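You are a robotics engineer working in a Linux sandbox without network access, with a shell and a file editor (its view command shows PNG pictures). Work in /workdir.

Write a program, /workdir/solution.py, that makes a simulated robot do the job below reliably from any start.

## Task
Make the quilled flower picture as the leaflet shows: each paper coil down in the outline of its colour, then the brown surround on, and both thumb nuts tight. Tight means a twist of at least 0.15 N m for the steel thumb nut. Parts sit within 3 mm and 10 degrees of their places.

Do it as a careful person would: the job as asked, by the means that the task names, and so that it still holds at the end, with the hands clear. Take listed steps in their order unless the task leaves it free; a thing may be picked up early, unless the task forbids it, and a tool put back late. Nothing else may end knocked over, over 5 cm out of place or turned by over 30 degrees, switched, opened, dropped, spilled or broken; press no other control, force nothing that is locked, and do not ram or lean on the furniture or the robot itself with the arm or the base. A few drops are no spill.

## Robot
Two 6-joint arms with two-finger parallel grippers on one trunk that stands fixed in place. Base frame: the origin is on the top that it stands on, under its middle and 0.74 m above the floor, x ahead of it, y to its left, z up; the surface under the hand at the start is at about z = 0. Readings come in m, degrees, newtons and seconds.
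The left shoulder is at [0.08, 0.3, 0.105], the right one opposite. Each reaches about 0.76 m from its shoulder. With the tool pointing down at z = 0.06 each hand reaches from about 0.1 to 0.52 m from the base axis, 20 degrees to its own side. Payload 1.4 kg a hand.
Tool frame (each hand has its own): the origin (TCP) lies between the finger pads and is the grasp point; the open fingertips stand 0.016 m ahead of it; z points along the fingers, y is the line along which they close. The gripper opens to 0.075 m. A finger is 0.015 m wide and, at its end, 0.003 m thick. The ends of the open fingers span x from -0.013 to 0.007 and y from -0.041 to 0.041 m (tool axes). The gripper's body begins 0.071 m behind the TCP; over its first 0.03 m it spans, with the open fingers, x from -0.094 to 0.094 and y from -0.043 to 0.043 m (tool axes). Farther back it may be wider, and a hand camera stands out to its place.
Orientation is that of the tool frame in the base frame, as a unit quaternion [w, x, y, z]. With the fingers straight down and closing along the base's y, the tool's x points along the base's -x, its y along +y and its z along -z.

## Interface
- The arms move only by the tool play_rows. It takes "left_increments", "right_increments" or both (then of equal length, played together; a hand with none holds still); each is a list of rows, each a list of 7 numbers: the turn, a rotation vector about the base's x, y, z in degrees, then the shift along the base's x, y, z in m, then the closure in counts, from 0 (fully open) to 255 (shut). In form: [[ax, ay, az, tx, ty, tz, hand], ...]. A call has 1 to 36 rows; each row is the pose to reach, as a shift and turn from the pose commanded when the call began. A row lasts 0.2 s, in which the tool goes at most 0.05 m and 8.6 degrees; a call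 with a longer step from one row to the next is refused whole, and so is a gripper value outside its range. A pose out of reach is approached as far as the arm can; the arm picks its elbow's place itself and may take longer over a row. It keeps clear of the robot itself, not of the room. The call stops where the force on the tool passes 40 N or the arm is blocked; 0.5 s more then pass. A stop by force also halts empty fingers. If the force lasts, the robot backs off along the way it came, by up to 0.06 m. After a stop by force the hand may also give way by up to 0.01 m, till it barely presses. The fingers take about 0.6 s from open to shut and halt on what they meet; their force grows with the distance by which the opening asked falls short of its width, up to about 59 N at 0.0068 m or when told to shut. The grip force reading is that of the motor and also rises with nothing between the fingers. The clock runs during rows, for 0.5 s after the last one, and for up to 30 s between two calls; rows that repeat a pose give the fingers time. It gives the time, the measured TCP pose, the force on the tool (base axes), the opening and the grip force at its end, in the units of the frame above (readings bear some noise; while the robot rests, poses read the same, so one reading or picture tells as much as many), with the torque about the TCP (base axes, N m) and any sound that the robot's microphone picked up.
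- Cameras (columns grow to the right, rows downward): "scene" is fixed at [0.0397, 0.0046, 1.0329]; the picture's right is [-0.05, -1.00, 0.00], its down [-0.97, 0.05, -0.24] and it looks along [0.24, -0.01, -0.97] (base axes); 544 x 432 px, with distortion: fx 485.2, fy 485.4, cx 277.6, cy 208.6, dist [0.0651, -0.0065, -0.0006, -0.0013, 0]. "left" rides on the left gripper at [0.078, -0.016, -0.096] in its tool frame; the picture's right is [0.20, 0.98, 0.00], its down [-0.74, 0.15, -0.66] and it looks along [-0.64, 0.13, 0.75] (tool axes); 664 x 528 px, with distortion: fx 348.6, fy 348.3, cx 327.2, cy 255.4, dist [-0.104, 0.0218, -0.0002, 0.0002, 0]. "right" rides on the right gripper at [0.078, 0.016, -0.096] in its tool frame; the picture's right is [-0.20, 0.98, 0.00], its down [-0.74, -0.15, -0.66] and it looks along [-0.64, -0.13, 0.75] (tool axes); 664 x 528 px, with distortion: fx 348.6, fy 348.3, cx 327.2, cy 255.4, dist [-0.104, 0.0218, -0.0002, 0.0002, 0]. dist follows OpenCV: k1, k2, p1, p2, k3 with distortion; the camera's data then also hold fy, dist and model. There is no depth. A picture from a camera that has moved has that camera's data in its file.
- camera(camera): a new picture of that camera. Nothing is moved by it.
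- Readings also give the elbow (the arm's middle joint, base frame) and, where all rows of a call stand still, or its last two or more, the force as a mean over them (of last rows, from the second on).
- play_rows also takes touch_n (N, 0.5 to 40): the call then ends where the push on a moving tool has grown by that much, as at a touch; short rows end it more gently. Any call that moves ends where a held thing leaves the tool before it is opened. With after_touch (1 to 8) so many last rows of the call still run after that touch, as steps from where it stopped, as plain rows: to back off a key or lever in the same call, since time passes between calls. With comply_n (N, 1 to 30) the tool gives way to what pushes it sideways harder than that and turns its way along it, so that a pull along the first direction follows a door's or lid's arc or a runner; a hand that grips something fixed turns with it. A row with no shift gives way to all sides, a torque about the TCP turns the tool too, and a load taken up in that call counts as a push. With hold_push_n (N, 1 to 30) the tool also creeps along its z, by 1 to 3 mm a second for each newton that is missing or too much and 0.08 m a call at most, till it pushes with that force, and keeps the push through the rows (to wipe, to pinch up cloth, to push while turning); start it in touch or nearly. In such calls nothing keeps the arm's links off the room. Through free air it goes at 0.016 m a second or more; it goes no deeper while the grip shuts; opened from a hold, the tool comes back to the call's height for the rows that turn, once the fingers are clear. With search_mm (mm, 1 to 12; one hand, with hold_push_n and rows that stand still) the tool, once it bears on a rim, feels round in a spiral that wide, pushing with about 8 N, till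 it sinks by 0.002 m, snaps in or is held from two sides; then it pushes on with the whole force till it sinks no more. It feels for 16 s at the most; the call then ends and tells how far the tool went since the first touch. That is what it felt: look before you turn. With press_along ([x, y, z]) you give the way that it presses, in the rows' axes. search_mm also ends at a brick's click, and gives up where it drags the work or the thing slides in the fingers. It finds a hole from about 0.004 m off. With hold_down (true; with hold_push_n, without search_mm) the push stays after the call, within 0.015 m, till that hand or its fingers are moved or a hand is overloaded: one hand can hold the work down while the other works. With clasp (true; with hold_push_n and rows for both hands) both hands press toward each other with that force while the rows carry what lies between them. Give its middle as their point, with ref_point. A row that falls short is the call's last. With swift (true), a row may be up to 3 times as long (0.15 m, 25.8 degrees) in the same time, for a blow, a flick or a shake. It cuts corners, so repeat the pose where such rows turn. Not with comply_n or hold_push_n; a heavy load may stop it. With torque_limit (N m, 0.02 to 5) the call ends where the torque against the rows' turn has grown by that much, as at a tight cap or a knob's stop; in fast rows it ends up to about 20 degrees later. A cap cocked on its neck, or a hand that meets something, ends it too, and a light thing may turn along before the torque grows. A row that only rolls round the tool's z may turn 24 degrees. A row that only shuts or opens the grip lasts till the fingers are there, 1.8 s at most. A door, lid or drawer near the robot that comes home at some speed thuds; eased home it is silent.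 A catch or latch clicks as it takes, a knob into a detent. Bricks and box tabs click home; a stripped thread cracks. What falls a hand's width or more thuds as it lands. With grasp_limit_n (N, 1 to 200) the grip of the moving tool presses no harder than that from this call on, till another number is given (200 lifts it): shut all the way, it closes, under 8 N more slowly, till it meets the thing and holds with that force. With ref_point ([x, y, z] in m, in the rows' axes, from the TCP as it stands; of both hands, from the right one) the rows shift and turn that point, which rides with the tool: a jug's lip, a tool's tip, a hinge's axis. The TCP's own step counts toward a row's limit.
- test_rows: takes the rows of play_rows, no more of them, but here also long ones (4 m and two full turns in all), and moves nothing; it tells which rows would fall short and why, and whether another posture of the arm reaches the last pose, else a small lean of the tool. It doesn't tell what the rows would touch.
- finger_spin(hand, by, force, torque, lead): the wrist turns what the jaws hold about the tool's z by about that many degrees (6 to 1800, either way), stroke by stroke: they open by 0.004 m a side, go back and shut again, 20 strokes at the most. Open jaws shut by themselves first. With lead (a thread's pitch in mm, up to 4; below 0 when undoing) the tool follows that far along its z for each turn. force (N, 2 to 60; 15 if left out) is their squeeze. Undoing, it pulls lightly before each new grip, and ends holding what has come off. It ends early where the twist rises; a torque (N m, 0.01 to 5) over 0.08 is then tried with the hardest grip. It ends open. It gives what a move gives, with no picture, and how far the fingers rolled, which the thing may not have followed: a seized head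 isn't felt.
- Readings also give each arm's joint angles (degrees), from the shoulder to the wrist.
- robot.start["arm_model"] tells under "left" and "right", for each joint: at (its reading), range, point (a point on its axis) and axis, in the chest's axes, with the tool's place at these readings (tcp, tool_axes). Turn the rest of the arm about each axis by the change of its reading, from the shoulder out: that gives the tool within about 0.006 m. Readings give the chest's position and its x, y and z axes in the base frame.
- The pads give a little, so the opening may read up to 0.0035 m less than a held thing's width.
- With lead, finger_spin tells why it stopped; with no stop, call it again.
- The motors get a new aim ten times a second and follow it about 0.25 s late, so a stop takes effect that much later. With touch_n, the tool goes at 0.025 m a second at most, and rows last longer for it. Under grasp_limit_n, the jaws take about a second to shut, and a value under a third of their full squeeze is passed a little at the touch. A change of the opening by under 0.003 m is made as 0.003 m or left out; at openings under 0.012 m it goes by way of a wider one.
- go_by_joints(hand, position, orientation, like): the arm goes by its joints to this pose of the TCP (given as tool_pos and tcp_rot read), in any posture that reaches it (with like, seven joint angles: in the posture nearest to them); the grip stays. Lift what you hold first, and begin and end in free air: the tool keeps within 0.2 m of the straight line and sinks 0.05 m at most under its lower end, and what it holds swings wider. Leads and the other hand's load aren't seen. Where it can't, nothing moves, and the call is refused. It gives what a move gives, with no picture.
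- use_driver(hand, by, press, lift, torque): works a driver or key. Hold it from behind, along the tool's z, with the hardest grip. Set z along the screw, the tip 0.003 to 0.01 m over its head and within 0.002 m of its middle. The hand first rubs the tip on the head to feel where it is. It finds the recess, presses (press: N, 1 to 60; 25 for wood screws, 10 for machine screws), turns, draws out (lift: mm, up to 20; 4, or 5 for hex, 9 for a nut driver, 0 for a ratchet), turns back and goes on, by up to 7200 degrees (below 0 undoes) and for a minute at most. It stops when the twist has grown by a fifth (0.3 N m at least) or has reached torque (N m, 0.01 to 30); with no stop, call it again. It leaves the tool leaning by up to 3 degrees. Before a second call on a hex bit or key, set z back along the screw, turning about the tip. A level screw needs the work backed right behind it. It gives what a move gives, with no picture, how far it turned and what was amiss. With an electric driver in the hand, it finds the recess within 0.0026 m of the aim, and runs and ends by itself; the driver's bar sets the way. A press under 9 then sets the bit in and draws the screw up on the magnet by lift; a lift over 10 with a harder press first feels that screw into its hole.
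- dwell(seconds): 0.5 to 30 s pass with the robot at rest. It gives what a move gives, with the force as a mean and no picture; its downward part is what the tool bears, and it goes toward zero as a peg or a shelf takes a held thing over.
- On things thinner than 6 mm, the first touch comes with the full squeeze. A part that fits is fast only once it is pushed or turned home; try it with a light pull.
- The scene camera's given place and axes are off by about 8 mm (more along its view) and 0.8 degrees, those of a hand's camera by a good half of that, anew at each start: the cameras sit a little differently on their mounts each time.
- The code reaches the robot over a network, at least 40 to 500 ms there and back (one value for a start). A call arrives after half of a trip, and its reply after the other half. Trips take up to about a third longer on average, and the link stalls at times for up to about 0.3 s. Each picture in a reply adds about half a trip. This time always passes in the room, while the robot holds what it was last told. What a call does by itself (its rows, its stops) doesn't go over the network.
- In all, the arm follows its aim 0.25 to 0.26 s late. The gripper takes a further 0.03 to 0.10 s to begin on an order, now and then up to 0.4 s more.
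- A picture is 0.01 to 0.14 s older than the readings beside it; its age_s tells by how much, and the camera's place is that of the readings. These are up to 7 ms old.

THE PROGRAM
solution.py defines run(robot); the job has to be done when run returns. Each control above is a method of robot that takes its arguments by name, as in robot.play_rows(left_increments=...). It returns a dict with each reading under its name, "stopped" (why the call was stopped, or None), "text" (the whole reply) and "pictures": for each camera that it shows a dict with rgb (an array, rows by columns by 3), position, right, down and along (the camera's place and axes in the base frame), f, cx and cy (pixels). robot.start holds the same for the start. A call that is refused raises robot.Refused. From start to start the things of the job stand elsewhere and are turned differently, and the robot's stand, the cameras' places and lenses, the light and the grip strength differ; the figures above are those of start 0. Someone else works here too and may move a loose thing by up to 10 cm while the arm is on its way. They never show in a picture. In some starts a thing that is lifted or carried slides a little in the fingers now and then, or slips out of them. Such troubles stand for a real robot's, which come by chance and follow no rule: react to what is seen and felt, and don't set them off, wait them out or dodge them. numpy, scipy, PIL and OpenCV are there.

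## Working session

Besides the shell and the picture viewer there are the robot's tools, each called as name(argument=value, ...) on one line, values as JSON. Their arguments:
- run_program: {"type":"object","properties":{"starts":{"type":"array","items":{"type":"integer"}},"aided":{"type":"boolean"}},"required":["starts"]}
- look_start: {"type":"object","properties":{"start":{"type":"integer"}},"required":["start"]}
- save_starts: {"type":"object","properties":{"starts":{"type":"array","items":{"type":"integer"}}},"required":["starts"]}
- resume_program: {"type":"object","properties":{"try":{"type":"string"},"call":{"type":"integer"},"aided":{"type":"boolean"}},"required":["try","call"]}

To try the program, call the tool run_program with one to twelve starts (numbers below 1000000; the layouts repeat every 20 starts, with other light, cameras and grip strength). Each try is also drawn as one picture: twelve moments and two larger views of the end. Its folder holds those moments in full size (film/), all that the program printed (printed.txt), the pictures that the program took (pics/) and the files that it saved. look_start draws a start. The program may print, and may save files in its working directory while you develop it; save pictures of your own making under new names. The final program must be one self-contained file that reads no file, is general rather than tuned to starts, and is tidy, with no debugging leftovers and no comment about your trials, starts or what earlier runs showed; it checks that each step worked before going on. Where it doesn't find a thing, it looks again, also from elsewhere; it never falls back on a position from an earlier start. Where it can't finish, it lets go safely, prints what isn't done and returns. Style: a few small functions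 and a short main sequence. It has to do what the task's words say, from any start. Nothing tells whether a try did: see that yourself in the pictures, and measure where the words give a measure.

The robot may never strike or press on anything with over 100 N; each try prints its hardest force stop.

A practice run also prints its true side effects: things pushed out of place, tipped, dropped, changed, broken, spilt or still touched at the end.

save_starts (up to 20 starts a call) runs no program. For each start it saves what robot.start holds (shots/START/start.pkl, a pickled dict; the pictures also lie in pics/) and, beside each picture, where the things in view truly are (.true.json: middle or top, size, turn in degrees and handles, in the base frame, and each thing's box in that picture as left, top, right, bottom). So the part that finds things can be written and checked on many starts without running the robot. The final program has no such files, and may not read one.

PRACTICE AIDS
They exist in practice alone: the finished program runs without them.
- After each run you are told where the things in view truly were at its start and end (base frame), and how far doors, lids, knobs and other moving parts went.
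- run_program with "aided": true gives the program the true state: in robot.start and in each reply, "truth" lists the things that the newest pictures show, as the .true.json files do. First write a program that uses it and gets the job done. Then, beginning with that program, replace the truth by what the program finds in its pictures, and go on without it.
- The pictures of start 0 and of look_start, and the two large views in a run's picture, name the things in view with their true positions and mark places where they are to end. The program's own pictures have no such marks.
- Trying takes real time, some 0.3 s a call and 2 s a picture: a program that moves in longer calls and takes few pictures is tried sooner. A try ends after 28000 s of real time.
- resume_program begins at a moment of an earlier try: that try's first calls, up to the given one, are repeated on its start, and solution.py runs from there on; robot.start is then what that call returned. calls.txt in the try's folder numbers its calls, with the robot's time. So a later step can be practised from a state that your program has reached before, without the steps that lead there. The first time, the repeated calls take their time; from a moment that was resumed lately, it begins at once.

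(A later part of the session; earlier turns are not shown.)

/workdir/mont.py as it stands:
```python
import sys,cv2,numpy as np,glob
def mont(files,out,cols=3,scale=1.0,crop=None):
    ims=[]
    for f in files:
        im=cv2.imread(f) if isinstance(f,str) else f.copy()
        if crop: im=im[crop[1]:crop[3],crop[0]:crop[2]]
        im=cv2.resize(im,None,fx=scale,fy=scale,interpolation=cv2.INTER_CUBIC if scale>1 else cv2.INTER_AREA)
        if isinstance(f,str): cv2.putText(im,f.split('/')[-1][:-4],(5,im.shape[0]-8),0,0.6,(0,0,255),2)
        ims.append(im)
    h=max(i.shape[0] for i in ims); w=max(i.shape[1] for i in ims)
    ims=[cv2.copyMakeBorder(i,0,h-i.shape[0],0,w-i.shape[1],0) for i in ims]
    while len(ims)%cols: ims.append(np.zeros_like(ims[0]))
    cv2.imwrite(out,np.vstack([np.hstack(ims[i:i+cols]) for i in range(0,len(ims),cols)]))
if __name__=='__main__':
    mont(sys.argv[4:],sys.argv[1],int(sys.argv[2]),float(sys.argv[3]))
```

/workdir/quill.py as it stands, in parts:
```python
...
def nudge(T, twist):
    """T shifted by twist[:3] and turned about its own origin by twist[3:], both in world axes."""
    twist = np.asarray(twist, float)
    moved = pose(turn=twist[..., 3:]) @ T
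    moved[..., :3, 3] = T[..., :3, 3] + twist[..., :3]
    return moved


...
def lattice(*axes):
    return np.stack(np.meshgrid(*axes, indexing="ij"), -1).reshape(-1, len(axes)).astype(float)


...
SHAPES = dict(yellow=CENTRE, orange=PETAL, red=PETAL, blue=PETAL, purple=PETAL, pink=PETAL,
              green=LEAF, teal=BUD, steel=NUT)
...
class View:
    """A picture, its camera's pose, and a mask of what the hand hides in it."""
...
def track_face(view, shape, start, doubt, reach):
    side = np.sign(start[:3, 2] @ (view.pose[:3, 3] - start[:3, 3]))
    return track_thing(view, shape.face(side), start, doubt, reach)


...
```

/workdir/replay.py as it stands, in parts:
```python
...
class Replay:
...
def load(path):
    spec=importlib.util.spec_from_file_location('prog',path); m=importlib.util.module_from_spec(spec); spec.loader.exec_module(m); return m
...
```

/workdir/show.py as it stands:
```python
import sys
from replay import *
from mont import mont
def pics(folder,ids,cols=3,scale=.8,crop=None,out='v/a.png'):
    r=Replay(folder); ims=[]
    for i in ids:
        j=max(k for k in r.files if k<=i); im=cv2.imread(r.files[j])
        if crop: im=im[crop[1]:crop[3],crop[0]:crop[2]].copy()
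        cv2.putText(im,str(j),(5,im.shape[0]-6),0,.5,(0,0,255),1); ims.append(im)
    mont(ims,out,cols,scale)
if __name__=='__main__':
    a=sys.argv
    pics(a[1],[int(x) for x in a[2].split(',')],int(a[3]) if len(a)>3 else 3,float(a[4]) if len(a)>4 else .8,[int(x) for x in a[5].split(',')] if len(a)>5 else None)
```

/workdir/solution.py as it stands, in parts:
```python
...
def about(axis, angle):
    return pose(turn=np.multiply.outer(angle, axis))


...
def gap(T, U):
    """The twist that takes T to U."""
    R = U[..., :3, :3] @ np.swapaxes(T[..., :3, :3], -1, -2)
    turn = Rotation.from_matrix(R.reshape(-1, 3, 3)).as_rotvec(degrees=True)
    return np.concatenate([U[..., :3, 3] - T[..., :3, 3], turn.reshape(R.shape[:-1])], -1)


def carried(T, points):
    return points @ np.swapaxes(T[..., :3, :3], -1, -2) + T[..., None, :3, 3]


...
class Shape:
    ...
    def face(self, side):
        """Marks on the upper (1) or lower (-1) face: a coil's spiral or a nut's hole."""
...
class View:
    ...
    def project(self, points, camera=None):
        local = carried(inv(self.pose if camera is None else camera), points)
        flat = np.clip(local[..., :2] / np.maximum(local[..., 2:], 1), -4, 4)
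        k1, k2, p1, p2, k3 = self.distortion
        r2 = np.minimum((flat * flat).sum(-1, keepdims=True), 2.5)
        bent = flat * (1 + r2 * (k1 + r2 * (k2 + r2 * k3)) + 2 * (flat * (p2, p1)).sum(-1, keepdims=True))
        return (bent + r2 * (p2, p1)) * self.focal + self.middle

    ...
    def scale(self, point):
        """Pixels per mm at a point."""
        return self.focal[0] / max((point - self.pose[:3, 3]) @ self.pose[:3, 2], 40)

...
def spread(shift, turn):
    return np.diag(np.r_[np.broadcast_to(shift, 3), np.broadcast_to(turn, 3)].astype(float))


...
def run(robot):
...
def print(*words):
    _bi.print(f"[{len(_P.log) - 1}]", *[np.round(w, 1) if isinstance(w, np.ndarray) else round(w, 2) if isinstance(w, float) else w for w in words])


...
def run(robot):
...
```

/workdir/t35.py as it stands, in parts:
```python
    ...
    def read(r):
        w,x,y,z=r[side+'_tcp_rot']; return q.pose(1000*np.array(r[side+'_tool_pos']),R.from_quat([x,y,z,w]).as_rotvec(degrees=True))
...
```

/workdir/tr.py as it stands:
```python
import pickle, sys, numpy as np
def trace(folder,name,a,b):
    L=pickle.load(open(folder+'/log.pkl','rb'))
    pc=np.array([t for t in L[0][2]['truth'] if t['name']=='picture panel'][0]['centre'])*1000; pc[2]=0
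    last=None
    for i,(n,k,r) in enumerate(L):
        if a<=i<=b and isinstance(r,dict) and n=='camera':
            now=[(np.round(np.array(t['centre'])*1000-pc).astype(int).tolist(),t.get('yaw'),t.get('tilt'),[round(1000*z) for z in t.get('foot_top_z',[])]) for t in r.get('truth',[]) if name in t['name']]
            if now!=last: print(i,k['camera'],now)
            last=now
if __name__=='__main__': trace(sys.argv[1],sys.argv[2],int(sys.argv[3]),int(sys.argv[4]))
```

```bash
cd /workdir && python t33.py runs/012_start10 left 55 92 | cut -c1-220; python t33.py runs/010_start3 left 5 40 | cut -c1-220
```

```text
55 dcmd [ 0.54 -1.43 -7.02  8.84  1.07  0.57] dread [ 0.47 -1.36 -6.86  8.25  0.48  0.11] err [-0.17  0.25 -0.1  -0.4  -0.55 -0.45] [ 1.8  1.  -0.9]
57 dcmd [-45.59   4.31  -5.91   0.93   1.36 -45.78] dread [-45.42   4.14  -5.93   1.32   1.38 -44.88] err [-0.    0.08 -0.12 -0.01 -0.52  0.45] [ 1.2  1.4 -0.1]
59 dcmd [ 0.01  0.09  1.45 -1.79  0.7   0.09] dread [ 0.01  0.47  1.06 -1.27  0.51 -0.35] err [-0.    0.46 -0.51  0.51 -0.71  0.01] [ 1.1  1.8 -0.5]
61 dcmd [-0.27 -0.44  0.44 -0.6  -0.39 -0.09] dread [-0.2  -0.59  0.74 -0.76 -0.07 -0.2 ] err [ 0.07  0.3  -0.21  0.35 -0.39 -0.1 ] [ 0.2  1.6 -0.8]
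63 dcmd [-0.02  0.17 -0.27  0.25  0.18  0.04] dread [0. 0. 0. 0. 0. 0.] err [ 0.09  0.13  0.06  0.1  -0.58 -0.13] [ 0.3  2.2 -1.1]
65 dcmd [-0.    0.06 -0.12  0.06  0.08  0.04] dread [-0.15  0.08 -0.12  0.05 -0.01 -0.03] err [-0.06  0.14  0.05  0.09 -0.66 -0.21] [ 0.1  1.6 -1.2]
67 dcmd [ 0.    0.07 -0.16  0.05  0.01  0.15] dread [ 0.12  0.2  -0.4   0.2   0.27  0.34] err [ 0.06  0.26 -0.18  0.24 -0.4  -0.01] [ 0.5  1.5 -0.7]
69 dcmd [ 0.15  0.05  0.03 -0.01 -0.01 -0.14] dread [-0.04 -0.2   0.18 -0.09 -0.05 -0.04] err [-0.13  0.02 -0.04  0.17 -0.44  0.09] [-0.3  0.8 -0.1]
71 dcmd [ 0.03 -0.02  0.18 -0.02 -0.01 -0.09] dread [ 0.03  0.11  0.17 -0.12 -0.05  0.03] err [-0.12  0.15 -0.04  0.07 -0.48  0.21] [ 0.1  0.9 -0.8]
73 dcmd [ 0.01  0.01 -0.08  0.04 -0.14 -0.06] dread [ 0.18 -0.08  0.02  0.01  0.1  -0.17] err [ 0.04  0.06  0.05  0.04 -0.24  0.1 ] [ 0.   1.1 -0.6]
75 dcmd [ 0.14  0.03 -0.1   0.03  0.05  0.08] dread [ 0.06  0.11 -0.26  0.15  0.   -0.05] err [-0.03  0.14 -0.1   0.16 -0.3  -0.03] [ 0.1  0.7 -0.4]
77 dcmd [ 0.4   0.09  2.04 -2.35  0.79  0.32] dread [ 0.36  0.08  1.88 -2.27  0.38  0.23] err [-0.08  0.13 -0.26  0.25 -0.71 -0.13] [0.9 1.3 0.1]
79 dcmd [-1.19  1.1  -1.07  0.96 -2.17 -0.97] dread [-0.83  0.79 -0.84  0.72 -0.86 -0.58] err [ 0.28 -0.18 -0.03  0.01  0.6   0.27] [ 0.2 -0.1  1.3]
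81 dcmd [ 0.58 -0.77  0.83 -0.75  1.54  0.96] dread [ 0.36 -0.38  0.68 -0.56  0.54  0.57] err [ 0.05  0.21 -0.18  0.2  -0.41 -0.12] [ 0.6  1.3 -0.5]
83 dcmd [-0.97  1.09 -1.28  1.29 -2.31 -1.35] dread [-1.15  0.87 -1.15  1.14 -2.19 -1.1 ] err [-0.13 -0.   -0.04  0.04 -0.29  0.13] [0.1 0.2 0.1]
85 dcmd [-0.12 -0.01  0.44 -0.48  0.09  0.09] dread [-0.06 -0.03  0.2  -0.17  0.    0.06] err [-0.06 -0.02 -0.28  0.35 -0.38  0.1 ] [0.3 0.8 1.3]
87 dcmd [ 0.01  0.35  1.13 -1.45  0.05  0.04] dread [-0.01  0.41  1.37 -1.68  0.05 -0.12] err [-0.08  0.04 -0.05  0.13 -0.38 -0.07] [ 0.   0.7 -0.1]
89 dcmd [ 0.07  0.33  1.17 -1.55  0.02 -0.41] dread [ 0.07  0.25  1.18 -1.43 -0.01 -0.39] err [-0.07 -0.04 -0.04  0.25 -0.4  -0.04] [-0.3  1.   0.4]
91 dcmd [0. 0. 0. 0. 0. 0.] dread [ 0.02  0.01 -0.02  0.    0.26  0.13] err [-0.05 -0.02 -0.06  0.25 -0.14  0.09] [-0.5  0.5  0.5]
92 dcmd [ 0.14 -1.69 -8.08  9.83  0.11  0.19] dread [ 0.04 -1.41 -7.81  9.21  0.    0.04] err [-0.15  0.26  0.21 -0.37 -0.25 -0.05] [ 0.4 -0.3 -2.4]
5 dcmd [ 0.38  0.29  1.45 -1.64  0.46  0.24] dread [ 0.06  0.33  1.13 -1.55 -0.07  0.06] err [-0.18 -0.13 -0.02  0.18 -0.27 -0.17] [-0.6 -0.   0.7]
6 dcmd [0. 0. 0. 0. 0. 0.] dread [ 0.02 -0.01  0.02 -0.    0.   -0.01] err [-0.16 -0.14 -0.01  0.17 -0.27 -0.18] [-0.6  0.1  0.7]
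7 dcmd [0. 0. 0. 0. 0. 0.] dread [ 0.    0.    0.02 -0.02  0.    0.  ] err [-0.16 -0.14  0.01  0.15 -0.27 -0.18] [-0.6  0.1  0.6]
8 dcmd [0. 0. 0. 0. 0. 0.] dread [-0.01 -0.02  0.03 -0.01  0.   -0.01] err [-0.17 -0.16  0.04  0.15 -0.27 -0.19] [-0.7  0.1  0.6]
9 dcmd [0. 0. 0. 0. 0. 0.] dread [ 0.02 -0.01  0.01 -0.   -0.    0.02] err [-0.15 -0.16  0.05  0.14 -0.27 -0.17] [-0.7  0.2  0.6]
10 dcmd [0. 0. 0. 0. 0. 0.] dread [ 0.    0.    0.02 -0.02  0.    0.  ] err [-0.15 -0.16  0.07  0.12 -0.27 -0.17] [-0.7  0.2  0.5]
11 dcmd [0. 0. 0. 0. 0. 0.] dread [0. 0. 0. 0. 0. 0.] err [-0.15 -0.16  0.07  0.12 -0.27 -0.17] [-0.7  0.2  0.5]
12 dcmd [0. 0. 0. 0. 0. 0.] dread [0. 0. 0. 0. 0. 0.] err [-0.15 -0.16  0.07  0.12 -0.27 -0.17] [-0.7  0.2  0.5]
13 dcmd [ 0.14 -0.43  0.76 -0.29 -0.08 -0.02] dread [ 0.12 -0.03  0.57 -0.2   0.12  0.15] err [-0.17  0.24 -0.12  0.21 -0.08 -0.  ] [-0.7 -0.5 -0.7]
14 dcmd [0. 0. 0. 0. 0. 0.] dread [ 0.03  0.03 -0.06  0.03  0.    0.  ] err [-0.14  0.26 -0.18  0.24 -0.08 -0.  ] [-0.5 -0.4 -0.6]
15 dcmd [0. 0. 0. 0. 0. 0.] dread [-0.02 -0.1   0.11 -0.1  -0.07 -0.14] err [-0.17  0.16 -0.07  0.14 -0.15 -0.14] [-0.5 -0.4 -0.6]
16 dcmd [0. 0. 0. 0. 0. 0.] dread [0. 0. 0. 0. 0. 0.] err [-0.17  0.16 -0.07  0.14 -0.15 -0.14] [-0.5 -0.4 -0.6]
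17 dcmd [0. 0. 0. 0. 0. 0.] dread [0. 0. 0. 0. 0. 0.] err [-0.17  0.16 -0.07  0.14 -0.15 -0.14] [-0.5 -0.4 -0.6]
18 dcmd [0. 0. 0. 0. 0. 0.] dread [ 0.01  0.02 -0.05  0.03 -0.    0.01] err [-0.16  0.18 -0.11  0.17 -0.15 -0.13] [-0.4 -0.4 -0.5]
19 dcmd [0. 0. 0. 0. 0. 0.] dread [0. 0. 0. 0. 0. 0.] err [-0.16  0.18 -0.11  0.17 -0.15 -0.13] [-0.4 -0.4 -0.5]
20 dcmd [0. 0. 0. 0. 0. 0.] dread [0. 0. 0. 0. 0. 0.] err [-0.16  0.18 -0.11  0.17 -0.15 -0.13] [-0.4 -0.4 -0.5]
21 dcmd [-0.16  0.02  0.52 -0.47 -0.16 -0.07] dread [ 0.02 -0.08  0.62 -0.61  0.09  0.16] err [ 0.01  0.07 -0.02  0.03  0.11  0.09] [-0.2 -0.1 -0.2]
22 dcmd [0. 0. 0. 0. 0. 0.] dread [ 0.01 -0.03  0.04 -0.01 -0.    0.01] err [0.02 0.05 0.02 0.02 0.11 0.1 ] [-0.3 -0.  -0.2]
23 dcmd [0. 0. 0. 0. 0. 0.] dread [0. 0. 0. 0. 0. 0.] err [0.02 0.05 0.02 0.02 0.11 0.1 ] [-0.3 -0.  -0.2]
24 dcmd [0. 0. 0. 0. 0. 0.] dread [0. 0. 0. 0. 0. 0.] err [0.02 0.05 0.02 0.02 0.11 0.1 ] [-0.3 -0.  -0.2]
25 dcmd [0. 0. 0. 0. 0. 0.] dread [0. 0. 0. 0. 0. 0.] err [0.02 0.05 0.02 0.02 0.11 0.1 ] [-0.3 -0.  -0.2]
26 dcmd [0. 0. 0. 0. 0. 0.] dread [0. 0. 0. 0. 0. 0.] err [0.02 0.05 0.02 0.02 0.11 0.1 ] [-0.3 -0.  -0.2]
27 dcmd [0. 0. 0. 0. 0. 0.] dread [-0.01 -0.02  0.03 -0.01  0.   -0.01] err [0.02 0.03 0.05 0.02 0.11 0.1 ] [-0.4 -0.  -0.2]
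28 dcmd [0. 0. 0. 0. 0. 0.] dread [0. 0. 0. 0. 0. 0.] err [0.02 0.03 0.05 0.02 0.11 0.1 ] [-0.4 -0.  -0.2]
29 dcmd [-0.13 -0.48 -2.06  2.86  0.23 -0.43] dread [-0.39 -0.4  -1.94  2.5  -0.02 -0.65] err [-0.25  0.11  0.17 -0.35 -0.14 -0.11] [ 0.1 -1.2 -1.5]
30 dcmd [0. 0. 0. 0. 0. 0.] dread [ 0.01  0.02 -0.03  0.01 -0.    0.01] err [-0.24  0.13  0.14 -0.34 -0.14 -0.11] [ 0.2 -1.2 -1.5]
31 dcmd [0. 0. 0. 0. 0. 0.] dread [0. 0. 0. 0. 0. 0.] err [-0.24  0.13  0.14 -0.34 -0.14 -0.11] [ 0.2 -1.2 -1.5]
32 dcmd [0. 0. 0. 0. 0. 0.] dread [-0.01  0.03 -0.06  0.03  0.   -0.01] err [-0.25  0.15  0.08 -0.31 -0.14 -0.12] [ 0.3 -1.3 -1.4]
33 dcmd [0. 0. 0. 0. 0. 0.] dread [ 0.1  -0.26  0.11 -0.02  0.02 -0.01] err [-0.15 -0.1   0.2  -0.33 -0.12 -0.12] [ 0.2 -0.7 -0.5]
34 dcmd [0. 0. 0. 0. 0. 0.] dread [-0.01 -0.02  0.03 -0.01  0.   -0.01] err [-0.15 -0.12  0.22 -0.34 -0.12 -0.13] [ 0.1 -0.7 -0.5]
35 dcmd [0. 0. 0. 0. 0. 0.] dread [0. 0. 0. 0. 0. 0.] err [-0.15 -0.12  0.22 -0.34 -0.12 -0.13] [ 0.1 -0.7 -0.5]
36 dcmd [0. 0. 0. 0. 0. 0.] dread [0. 0. 0. 0. 0. 0.] err [-0.15 -0.12  0.22 -0.34 -0.12 -0.13] [ 0.1 -0.7 -0.5]
37 dcmd [-0.39 -0.17  2.11 -1.94  0.15 -0.45] dread [-0.18  0.    1.77 -1.32  0.35  0.04] err [ 0.06  0.05 -0.12  0.28  0.09  0.37] [-0.6  0.5  0.4]
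38 dcmd [0. 0. 0. 0. 0. 0.] dread [-0.03  0.06 -0.06  0.07 -0.09 -0.03] err [ 0.03  0.11 -0.18  0.35 -0.    0.34] [-0.6  0.6  0.3]
39 dcmd [0. 0. 0. 0. 0. 0.] dread [0. 0. 0. 0. 0. 0.] err [ 0.03  0.11 -0.18  0.35 -0.    0.34] [-0.6  0.6  0.3]
40 dcmd [0. 0. 0. 0. 0. 0.] dread [-0.01 -0.02  0.03 -0.01  0.   -0.01] err [ 0.02  0.09 -0.15  0.34 -0.    0.33] [-0.7  0.6  0.3]
```

```bash
cd /workdir && for s in 10 4 7; do echo == $s; sed -n '/teal .* final/,/seated/p' runs/012_start$s/printed.txt | cut -c1-150; python tr.py runs/012_start$s "bud" 26 47 | cut -c1-150; done
```

```text
== 10
[27] teal right final 0 [ 187.4 -196.8   23.7] 0 tilt 0
[31] in hand 0.98 [ 0.1 -0.4  0.   0.  -0.  -1.6] free 0.98 [-1.  -0.2  1.5  0.2  0.2 -2.3] at [-1.3 -0.4 16.8] 17.2
[33] in hand 0.94 [-0.   0.   0.   0.   0.  -2.1] free 0.94 [-0.6 -0.2  1.   0.2  0.4 -0.7] at [-1.4 -0.4 16.8] 17.2
[33]   off [-0.2  1.1 22.8  0.1 -0.2  0.1] [2.3, 3.7, 1.1]
[35] in hand 0.95 [ 0.  -0.   0.   0.   0.  -1.4] free 0.95 [-0.6 -0.2  1.   0.2  0.2 -1.4] at [-1.4 -0.4 16.8] 17.2
[35]   off [-0.5  0.7 14.   0.1 -0.2  0.1] [0.5, 0.2, 0.5]
[37] in hand 0.95 [ 0. -0.  0. -0. -0. -2.] free 0.95 [-0.5 -0.1  0.7  0.1  0.2 -0.6] at [-1.4 -0.4 16.8] 17.2
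[37]   off [-0.7  0.4  9.6  0.1 -0.2  0.1] [0.3, -1.0, 1.5]
[39] in hand 0.95 [ 0.  -0.   0.   0.  -0.  -1.7] free 0.95 [-0.2 -0.1  0.4  0.1  0.3 -0.5] at [-1.3 -0.4 16.8] 17.2
[39]   off [-0.8  0.4  9.5  0.1 -0.2  0.1] [0.2, -0.7, 0.8]
[41] in hand 0.9 [-0.7 -0.2  0.   0.  -0.  -0.9] free 0.94 [ 0.6  0.1 -0.1 -0.3  3.3 -0.4] at [-2.1 -0.6 16.8] 17.2
[41]   off [0.1 0.9 4.3 0.3 0.2 0. ] [-1.7, -1.1, 6.8]
[44]   seated 0.12 [-3.   5.   0.   0.   0.  -3.5] [ -1.5   4.8  -0.2  -3.3 -10.2  -1.8]
27 right [([187, -197, 25], -117.0, 0, [16, 33])]
31 right [([188, -197, 25], -115.0, 0, [16, 33])]
33 right [([-25, -66, 61], 177.0, 0, [52, 70])]
35 right [([-26, -66, 52], 177.0, 0, [44, 61])]
37 right [([-26, -67, 48], 177.0, 0, [39, 56])]
41 right [([-26, -67, 43], 176.0, 3, [34, 52])]
44 right [([-23, -66, 39], 178.0, 25, [27, 52])]
== 4
[26] teal right final 0 [177.9 -46.3  25.2] 1 tilt 20
[30] in hand 0.62 [-0.4 -0.1  0.  -0.  -0.   0.9] free 0.64 [ 1.9  0.3 -2.3  0.   1.4 -0.6] at [ 2.1 -0.1 18.1] 17.0
[32] in hand 0.7 [ 0.  -0.   0.  -0.  -0.  -0.4] free 0.7 [ 1.1  0.2 -1.3 -0.   1.4 -0.2] at [ 2.2 -0.1 18.1] 17.0
[32]   off [ 0.9 -2.  22.  -0.2 -0.7  0. ] [0.7, -0.1, -0.1]
[34] in hand 0.64 [-0. -0.  0.  0. -0.  0.] free 0.64 [ 1.3  0.2 -1.5 -0.   1.4 -0.3] at [ 2.2 -0.1 18.1] 17.0
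[34]   off [ 0.  -1.6 13.3 -0.2 -0.3  0.1] [1.2, 0.9, 0.6]
[36] in hand 0.61 [-0.   0.   0.  -0.  -0.   0.1] free 0.61 [ 1.4  0.3 -1.6 -0.   1.6 -0.2] at [ 2.1 -0.1 18.1] 17.0
[36]   off [ 0.1 -0.2  9.7 -0.2  0.   0.1] [-1.1, -1.6, -0.7]
[38] in hand 0.6 [-0.  -0.   0.  -0.   0.  -0.2] free 0.6 [ 1.3  0.2 -1.5  0.   1.4 -0.4] at [ 2.1 -0.1 18.1] 17.0
[38]   off [-0.3 -0.5  8.6 -0.2  0.   0. ] [0.1, 1.4, 0.6]
[40] in hand 0.61 [ 0.   0.   0.   0.  -0.  -0.2] free 0.61 [ 1.1  0.2 -1.2  0.1  1.3 -0.2] at [ 2.1 -0.1 18.1] 17.0
[40]   off [ 0.7  0.4  0.  -0.2 -0.1  0. ] [2.0, 2.2, 4.0]
[43]   seated 0.27 [-2.2  0.9  0.   0.   0.  -6.3] [ -0.9  -0.1  -0.9 -11.6  -3.9   0.1]
26 right [([-152, -285, 9], -106.0, 0, [0, 17]), ([178, -46, 25], 120.0, 0, [16, 33])]
30 right [([-152, -285, 9], -106.0, 0, [0, 17]), ([179, -47, 25], 122.0, 0, [16, 33])]
32 right [([-152, -285, 9], -106.0, 0, [0, 17]), ([-23, -68, 59], 162.0, 1, [50, 67])]
34 right [([-152, -285, 9], -106.0, 0, [0, 17]), ([-24, -68, 50], 162.0, 1, [41, 58])]
36 right [([-152, -285, 9], -106.0, 0, [0, 17]), ([-24, -66, 46], 162.0, 1, [38, 55])]
38 right [([-152, -285, 9], -106.0, 0, [0, 17]), ([-24, -67, 45], 162.0, 1, [36, 54])]
40 right [([-152, -285, 9], -106.0, 0, [0, 17]), ([-24, -66, 37], 162.0, 1, [28, 45])]
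43 right [([-152, -285, 9], -106.0, 0, [0, 17]), ([-24, -66, 37], 162.0, 0, [28, 45])]
== 7
[28] teal left final 0 [ 159.2 -108.6   24.1] 0 tilt 0
[32] in hand 0.96 [-1.7  0.4  0.   0.  -0.  -2.3] free 0.96 [ 0.7 -0.  -0.8 -0.5  1.  -0.7] at [-3.3  0.4 16.3] 17.2
[35] in hand 0.92 [ 0.  -0.   0.  -0.  -0.   0.4] free 0.92 [ 0.8  0.  -0.9 -0.8  0.8 -1.5] at [-3.3  0.4 16.3] 17.2
[35]   off [-0.5  0.6 24.3 -0.3 -0.1  0.1] [-0.7, 0.2, 2.2]
[37] in hand 0.92 [-0.   0.   0.   0.   0.   0.3] free 0.92 [ 0.7  0.  -0.8 -1.   0.6 -1.8] at [-3.3  0.4 16.3] 17.2
[37]   off [-0.5  0.5 13.7 -0.2  0.   0.1] [0.7, -1.2, 1.0]
[39] in hand 0.92 [-0.  -0.   0.   0.   0.   0.3] free 0.92 [ 0.6  0.  -0.7 -0.8  0.6 -1.5] at [-3.3  0.4 16.3] 17.2
[39]   off [-0.1  0.2 10.  -0.2  0.   0.1] [-1.3, 0.6, 0.8]
[41] in hand 0.92 [-0.   0.   0.  -0.  -0.   0.1] free 0.92 [ 0.6  0.  -0.7 -0.7  0.5 -1.8] at [-3.3  0.4 16.3] 17.2
[41]   off [0.1 0.3 7.7 0.  0.2 0.1] [-3.8, 1.5, -1.2]
[43] in hand 0.92 [-0.   0.   0.  -0.   0.   0.2] free 0.92 [ 0.7 -0.  -0.8 -0.7  0.7 -1.4] at [-3.3  0.4 16.3] 17.2
[43]   off [ 1.2 -0.7  0.  -0.1 -0.   0.1] [1.4, -0.2, 1.7]
[46]   seated 0.3 [-2.9 -0.5  0.   0.   0.   4.3] [-4.4 -1.1  2.4 -6.7  2.4 -2.4]
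26 left [([159, -108, 25], 118.0, 0, [16, 33])]
32 left [([160, -109, 26], 117.0, 1, [17, 35])]
35 left [([-26, -65, 63], -134.0, 1, [54, 72])]
37 left [([-26, -65, 52], -134.0, 1, [44, 61])]
39 left [([-26, -65, 49], -134.0, 1, [40, 57])]
41 left [([-26, -65, 46], -134.0, 1, [38, 55])]
43 left [([-24, -66, 39], -134.0, 1, [30, 47])]
46 left [([-24, -66, 37], -134.0, 0, [28, 45])]
```

```bash
cd /workdir && cat > t40.py <<'E'
from replay import *
from mont import mont
ims=[]
for f,stop in (('runs/012_start7',46),('runs/012_start4',43),('runs/012_start10',44),('runs/012_start2',43)):
    m=load(f+'/solution.py'); rec=[]
    old=m.track_face
    def tf(view,shape,start,doubt,reach):
        fit=old(view,shape,start,doubt,reach); rec.append((view,shape,start,fit)); return fit
    m.track_face=tf
    import io,contextlib
    try:
        with contextlib.redirect_stdout(io.StringIO()): m.run(Replay(f,stop))
    except Done: pass
    view,shape,start,fit=rec[-2]
    c=view.project(start[None,:3,3])[0].astype(int); K=6
    im=cv2.resize(view.rgb[...,::-1].astype(np.uint8),None,fx=K,fy=K,interpolation=cv2.INTER_CUBIC)
    for T,col in ((start,(0,0,255)),(fit.pose,(0,255,255))):
        for p in view.project(m.carried(T,shape.face(1)[:,0])): cv2.circle(im,tuple(((p+.5)*K).astype(int)),1,col,-1)
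    ims.append(im[(c[1]-45)*K:(c[1]+35)*K,(c[0]-40)*K:(c[0]+40)*K])
mont(ims,'v/a.png',4,.8)
E
python t40.py
```

```text
(no output)
```

View /workdir/v/a.png

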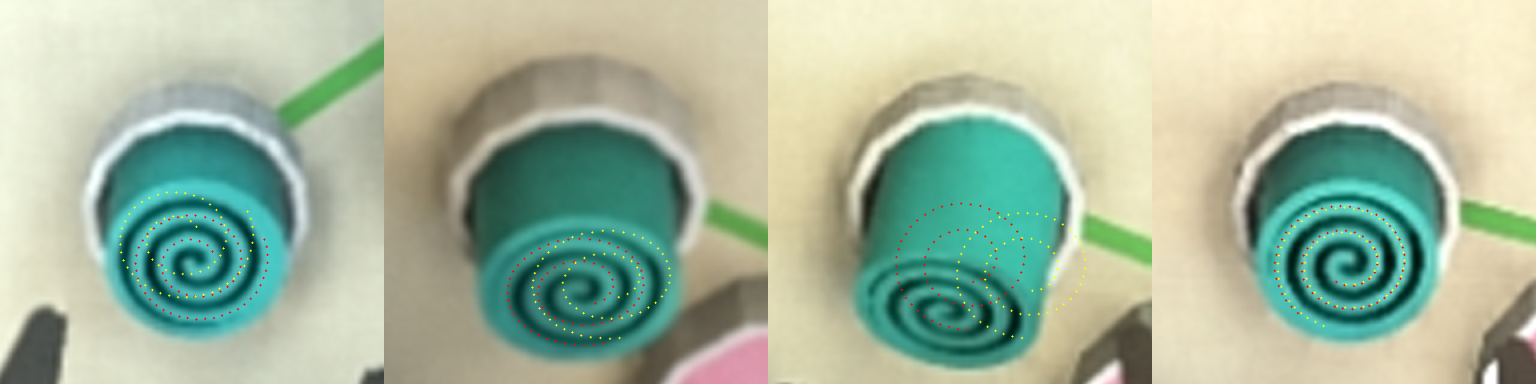

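```bash
cd /workdir && cat > t40.py <<'E'
from replay import *
import io,contextlib
np.set_printoptions(suppress=True,precision=2,linewidth=200)
for f,stop in (('runs/012_start7',46),('runs/012_start4',43)):
    m=load(f+'/solution.py'); rec=[]
    old=m.track_face
    def tf(view,shape,start,doubt,reach):
        fit=old(view,shape,start,doubt,reach); rec.append((view,shape,start,fit)); return fit
    m.track_face=tf
    try:
        with contextlib.redirect_stdout(io.StringIO()): m.run(Replay(f,stop))
    except Done: pass
    view,shape,start,fit=rec[-2]
    print('scale',view.scale(start[:3,3]))
    for reach in (0,1,2,3,5):
        print(reach,[round(float(old(view,shape,start@m.about(m.Z,a),m.spread((2,2,0),(0,0,8)),reach).score),2) for a in range(0,360,45)])
    best=old(view,shape,start,m.spread((2,2,0),(0,0,8)),1); print(m.gap(start,best.pose))
E
python t40.py
```

```text
scale 2.0280328330114776
0 [0.98, 0.97, -0.23, 0.39, 0.3, -0.63, 0.98, 0.98]
1 [0.98, 0.97, -0.75, 0.45, 0.43, 0.35, 0.97, 0.98]
2 [0.3, 0.3, -0.03, 0.44, 0.43, 0.35, 0.05, 0.3]
3 [0.98, 0.97, -0.02, 0.44, 0.43, 0.35, 0.16, 0.26]
5 [0.3, 0.31, -0.02, 0.44, 0.43, 0.38, 0.16, 0.26]
[-0.06  0.09  0.    0.    0.   11.28]
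scale 2.328590450919176
0 [0.85, 0.78, 0.27, 0.27, 0.3, 0.25, 0.92, 0.92]
1 [0.85, 0.83, 0.25, 0.45, 0.39, 0.29, 0.91, 0.92]
2 [0.85, 0.25, 0.23, 0.43, 0.41, 0.29, 0.91, 0.92]
3 [0.85, 0.23, 0.23, 0.39, 0.41, 0.29, 0.91, 0.92]
5 [0.27, 0.22, 0.38, 0.39, 0.41, 0.29, 0.91, 0.92]
[ 0.62  0.26  0.    0.    0.   -5.5 ]
```

```bash
cd /workdir && cat t36.py | head -30; cat t38.py | head -30; python -c "
import pickle,quill
D=pickle.load(open('v/coils.pkl','rb'));print(len(D),[type(x) for x in D[0]])"
```

```text
from t23 import *
import quill as q, pickle, os
np.set_printoptions(suppress=True,linewidth=200,precision=2)
# close views of coils that rest on a known level: collect (colour, picture, camera pose, fitted pose)
out=[]
for folder in sys.argv[1:]:
    m=load(folder+'/solution.py'); r=Replay(folder); import io,contextlib
    oldl=m.Bench.look; last={}
    def look(self,arm,without=None):
        v=oldl(self,arm,without); last.update(pose=v.pose.copy(),i=r.i,hidden=v.hidden.copy()); return v
    m.Bench.look=look
    oldo=m.Bench.observe
    def observe(self,arm,thing):
        oldo(self,arm,thing); out.append((folder,last['i'],thing.colour,list(r.reply(last['i'])['pictures'].values())[0],last['pose'],thing.pose.copy(),last['hidden']))
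    m.Bench.observe=observe
    try:
        with contextlib.redirect_stdout(io.StringIO()): m.run(r)
    except Done: pass
pickle.dump(out,open('v/coils.pkl','wb')); print(len(out),[o[2] for o in out])
from t23 import *
import quill as q, pickle
np.set_printoptions(suppress=True,linewidth=200,precision=2)
D=pickle.load(open('v/coils.pkl','rb'))
def face(s,inset,outer,inner=.06):
    z,lap=8.5,np.linspace(0,2*np.pi,100)
    t=np.linspace(.6,s.turns-.4,400)
    spiral=s.outline(s.phase+2*np.pi*t,inset)*(inner+(1-inner)*t/s.turns)[:,None]
    return np.vstack([q.edge(q.at_height(c,z),q.BRIGHT_LINE,1.5,flank=.9) for c in ([spiral,s.outline(lap,outer)] if outer is not None else [spiral])])
for colour in 'green','teal','orange':
  for inset,outer,inner in (.7,.7,.06),(.7,None,.06),(.55,None,.06),(.4,None,.06),(.5,.5,.06),(.4,.4,.06),(.6,.6,.08),(.6,None,.08),(.55,.55,.1):
    R=[]
    for folder,i,c,pic,P,T,hid in D:
        if c!=colour or q.slant(T)>5: continue
        v=q.View(pic); v.pose=P; s=q.SHAPES[c]
        if v.scale(T[:3,3])<1.6: continue
        lev=min((8.5,24.5),key=lambda z:abs(z-T[2,3])); T=q.pose((T[0,3],T[1,3],lev),q.gap(np.eye(4),T)[5]*q.Z) if abs(q.gap(np.eye(4),T)[5])<170 else T
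        f=q.track_thing(v,face(s,inset,outer,inner),T,q.spread((2,2,.01),(.01,.01,10)),3)
        g=q.track_thing(v,face(s,inset,outer,inner),f.pose,q.spread(4,8),3); R.append((f.score,g.pose[2,3]-lev,q.slant(g.pose)))
    R=np.array(R); print(colour,inset,outer,inner,len(R),'score %.2f dz %.1f +- %.1f tilt %.1f'%(R[:,0].mean(),R[:,1].mean(),R[:,1].std(),R[:,2].mean()))
67 [<class 'str'>, <class 'int'>, <class 'str'>, <class 'dict'>, <class 'numpy.ndarray'>, <class 'numpy.ndarray'>, <class 'numpy.ndarray'>]
```

```bash
cd /workdir && cat > t41.py <<'E'
import quill as q, pickle, numpy as np, cv2
from numpy.linalg import norm
D=pickle.load(open('v/coils.pkl','rb'))
oldp=q.profiles; olds=q.best_shift; keep={}
def prof(*a):
    r=oldp(*a); keep['m']=r[2]; return r
q.profiles=prof
def variant(kind,base,div):
    def best_shift(normal, offsets, strength):
        ticks = np.arange(-offsets[-1], offsets[-1] + .1, max(1, offsets[-1] / 14))
        shifts = q.lattice(ticks, ticks); shifts = shifts[norm(shifts, axis=1) <= offsets[-1]]
        t={'clip':np.clip(strength,0,.4),'tanh':np.tanh(keep['m']/.25),'tanhs':np.tanh(strength/.25),'signed':np.clip(keep['m'],-.4,.4),'raw':keep['m'],'mix':np.clip(np.where(keep['m']<0,keep['m'],np.maximum(strength,0)),-.4,.4)}[kind]
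        table = cv2.GaussianBlur(t, (0, 1), base + offsets[-1] / div)
        columns = np.round(2 * (shifts @ normal.T + offsets[-1])).astype(int)
        return shifts[table[np.arange(len(normal)), columns].sum(1).argmax()]
    return best_shift
cases=[]
for folder,i,c,pic,P,T,hid in D:
    if c=='steel': continue
    v=q.View(pic); v.pose=P; s=q.SHAPES[c]
    f=max((q.track_face(v,s,T@q.about(q.Z,a),q.spread((1,1,.1),(1,1,8)),r) for r in (0,2) for a in (s.twists if s.round else [0])),key=lambda f:f.score)
    if f.score>.7: cases.append((c,v,s,f.pose,f.score))
print(len(cases))
for name,fn in [('old',olds)]+[(str(a),variant(*a)) for a in (('clip',.5,12),('tanh',1,6),('tanh',.5,12),('tanh',.3,20),('mix',1,6),('mix',.5,12),('mix',.3,20),('raw',.5,12))]:
    q.best_shift=fn; rng=np.random.default_rng(0); ok={}
    for c,v,s,T,sc in cases:
        for k in range(6):
            S=q.nudge(T,np.r_[rng.uniform(-2,2,2),0,rng.normal(0,2,2),rng.normal(0,25 if s.round else 2)])
            f=q.track_face(v,s,S,q.spread((2,2,.1),(3,3,8)),5)
            ok.setdefault('bud' if c=='teal' else 'leaf' if c=='green' else 'yellow' if c=='yellow' else 'petal',[]).append(f.score>sc-.15)
    print(name,{k:(round(np.mean(x),2),len(x)) for k,x in ok.items()})
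E
python t41.py
```

```text
39
old {'leaf': (np.float64(0.98), 48), 'bud': (np.float64(0.81), 78), 'petal': (np.float64(0.97), 108)}
('clip', 0.5, 12) {'leaf': (np.float64(0.98), 48), 'bud': (np.float64(0.91), 78), 'petal': (np.float64(0.99), 108)}
('tanh', 1, 6) {'leaf': (np.float64(1.0), 48), 'bud': (np.float64(0.91), 78), 'petal': (np.float64(0.94), 108)}
('tanh', 0.5, 12) {'leaf': (np.float64(1.0), 48), 'bud': (np.float64(0.96), 78), 'petal': (np.float64(0.98), 108)}
('tanh', 0.3, 20) {'leaf': (np.float64(1.0), 48), 'bud': (np.float64(0.95), 78), 'petal': (np.float64(0.99), 108)}
('mix', 1, 6) {'leaf': (np.float64(1.0), 48), 'bud': (np.float64(0.9), 78), 'petal': (np.float64(0.96), 108)}
('mix', 0.5, 12) {'leaf': (np.float64(0.98), 48), 'bud': (np.float64(0.95), 78), 'petal': (np.float64(0.99), 108)}
('mix', 0.3, 20) {'leaf': (np.float64(1.0), 48), 'bud': (np.float64(0.95), 78), 'petal': (np.float64(0.99), 108)}
('raw', 0.5, 12) {'leaf': (np.float64(0.98), 48), 'bud': (np.float64(0.95), 78), 'petal': (np.float64(0.98), 108)}
```

```bash
cd /workdir && python - <<'E'
s=open('t41.py').read()
s=s[:s.index("for name,fn in")]+'''
import time
for name,fn,reaches in [('old',olds,(0,2,5)),('old',olds,(1,5)),('mix',variant('mix',.5,12),(1,5)),('mix',variant('mix',.5,8),(1,5)),('mix',variant('mix',.5,12),(0,2,5))]:
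    q.best_shift=fn; rng=np.random.default_rng(0); ok={}; t0=time.time()
    for c,v,s,T,sc in cases:
        for k in range(6):
            S=q.nudge(T,np.r_[rng.uniform(-2,2,2),0,rng.normal(0,2,2),rng.normal(0,25 if s.round else 2)])
            f=max((q.track_face(v,s,S,q.spread((2,2,.1),(3,3,8)),r) for r in reaches),key=lambda f:f.score)
            ok.setdefault('bud' if c=='teal' else 'leaf' if c=='green' else 'yellow' if c=='yellow' else 'petal',[]).append(f.score>sc-.15)
    print(name,reaches,{k:round(float(np.mean(x)),2) for k,x in ok.items()},round((time.time()-t0)/234,3))
'''
open('t41.py','w').write(s)
E
python t41.py
```

```text
39
old (0, 2, 5) {'leaf': 0.98, 'bud': 0.95, 'petal': 0.99} 0.013
old (1, 5) {'leaf': 0.98, 'bud': 0.92, 'petal': 0.97} 0.009
mix (1, 5) {'leaf': 0.98, 'bud': 0.97, 'petal': 1.0} 0.009
mix (1, 5) {'leaf': 1.0, 'bud': 0.96, 'petal': 1.0} 0.009
mix (0, 2, 5) {'leaf': 0.98, 'bud': 0.97, 'petal': 1.0} 0.013
```

```bash
cd /workdir && grep -v "hole \|in hand 0.[0-9]* [12][0-9][0-9] " runs/012_start7/printed.txt | sed -n '/^\[104\]/,$p' | cut -c1-150 | head -32; python tr.py runs/012_start7 nut 115 150 | cut -c1-150; python tr.py runs/012_start7 surround 98 125 | cut -c1-150; tail -n 12 runs/012_start10/printed.txt | cut -c1-170
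```

```text
[104] stage 4 3 [-0.5  0.7  1.7] [0.1 0.7 2.2] [1.4, -0.7, -0.9] [-0.5 -0.1  0.1]
[106] stage 5 3 [0.  0.6 1.6] [-0.   0.6  0.2] [2.8, -1.9, 2.9] [-0.5 -0.1  0.1]
[110] surround 0.68 336 [ 0.4  0.5 -0.2 -0.1 -0.   0. ] [2.5 1.2 1.1 1.  1.2 0.7]
[110]   laid [ 0.4  0.5 -0.2 -0.1 -0.   0. ]
[115] steel left final 0 [205.6  54.4  22.2] 0 tilt 0
[118] in hand 0.96 [-0.6  0.3  0.  -0.   0.   9. ] free 0.98 [  5.1  -0.9  -7.   -0.5  -1.2 -12.3] at [-1.7  0.3 12.2] 23.6
[122] in hand -0.04 [-0.2  0.6  0.   0.   0.   0.1] free 0.01 [-0.9  0.1 -5.5  0.5  3.5 -0.4] at [-1.9  0.9 12.2] 23.6
[122] the steel part can't be seen in the hand
[127] steel left final 0 [ -0.4 108.5  45.8] 0 tilt 0
[131] in hand 0.54 [-0.3  0.7  0.   0.  -0.   5.1] free 0.54 [ 0.3 -0.2 -2.1  0.6 -9.9 -4.6] at [-1.8  0.7 12.2] 23.5
[133] in hand 0.12 [-6.   1.3  0.  -0.  -0.  -0.3] free 0.15 [ 6.3  0.1 -7.9  0.8 -0.4 -0.4] at [-7.8  2.  12.2] 23.4
[133] the steel part can't be seen in the hand
[136] the steel part is not where it was
[139] the steel part is not where it was
[145] steel left relay 0.0 [ 192.3 -161.2   22.2] 0 tilt 30
[151] cpu 11 robot time 231.8
115 left [([190, -161, 23], -68.0, 0, [16, 30]), ([205, 55, 23], 113.0, 0, [16, 30])]
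118 left [([190, -161, 23], -68.0, 0, [16, 30]), ([206, 55, 23], 112.0, 0, [16, 30])]
122 left [([190, -161, 23], -68.0, 0, [16, 30]), ([0, 102, 71], -51.0, 0, [64, 78])]
125 left [([190, -161, 23], -68.0, 0, [16, 30]), ([0, 103, 53], -51.0, 0, [46, 60])]
133 left [([190, -161, 23], -68.0, 0, [16, 30]), ([-2, 100, 76], -54.0, 2, [68, 83])]
136 left [([190, -161, 23], -68.0, 0, [16, 30]), ([-9, 79, 39], 2.0, 156, [26, 53])]
149 left [([6, -165, 34], -69.0, 1, [27, 42]), ([-9, 79, 39], 2.0, 156, [26, 53])]
98 left [([0, 1, 46], -90.0, 1, [39, 54])]
100 left [([1, 1, 48], -90.0, 1, [40, 55])]
102 left [([-1, 1, 48], -90.0, 1, [40, 55])]
104 left [([0, 1, 43], -90.0, 1, [36, 50])]
106 left [([0, 1, 36], -90.0, 1, [28, 44])]
110 left [([0, 1, 34], -90.0, 0, [28, 40])]
[168]   nut 0.37 [  1.  103.2  49.6] [-0.9 -0.1 -0.5 -0.   0.1 -0.1] [-0.2  0.4 -0.7]
[170]   turned 10 70.7 [ 0.8  0.6 -0.2 -0.1  0.2  0.7] [-0.7, 0.6, -1.6] [-0.11, -0.2, 0.06] 23.7
[174]   nut 0.64 [  0.8 103.4  49.1] [-1.1  0.  -0.6  0.   0.4 -0.6] [-0.1  0.4 -0.7]
[176]   turned 11 70.4 [0.8 0.7 0.6 0.3 0.3 0.9] [0.0, 0.7, 0.2] [-0.1, -0.25, 0.1] 23.9
[180]   nut 0.86 [  0.8 103.3  48.4] [-0.6 -1.  -0.2 -0.   0.1 -0.4] [-0.1  0.4 -0.7]
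[182]   turned 12 70.7 [0.7 1.3 0.1 0.1 0.1 0.5] [3.8, -3.8, 2.6] [0.14, 0.14, 0.07] 23.7
[186]   nut 0.83 [  0.7 103.4  47.9] [-0.3 -0.8 -0.  -0.1  0.1 -0.3] [-0.   0.4 -0.7]
[188]   turned 13 69.2 [-0.1 -1.2 -0.  -0.7  0.2  2.1] [1.8, -3.7, 3.8] [0.04, 0.17, 0.31] 23.7
[192]   nut 0.56 [  0.7 103.5  47.3] [ 0.3 -0.6 -0.  -0.1  0.1 -0.6] [-0.   0.5 -0.7]
[194]    stop stopped in row 3 (left hand): the torque grew by the amount asked; the commanded pose is now the measured one
[194]   turned 14 -67.5 [ -0.9  -3.4   0.2   0.5  -0.  153.1] [2.3, -0.5, 1.7] [0.0, 0.03, -0.09] 23.7
[197] cpu 8 robot time 362.7
```

```bash
cd /workdir && python show.py runs/012_start7 115,118,122,125,131,133 6 1.5 230,170,400,330 && cp v/a.png v/b.png && python show.py runs/012_start10 104,108,112,150,174,196 6 1.5 230,170,400,330 && python -c "
import cv2,numpy as np
cv2.imwrite('v/a.png',np.vstack([cv2.imread('v/b.png'),cv2.imread('v/a.png')]))"
```

```text
(no output)
```

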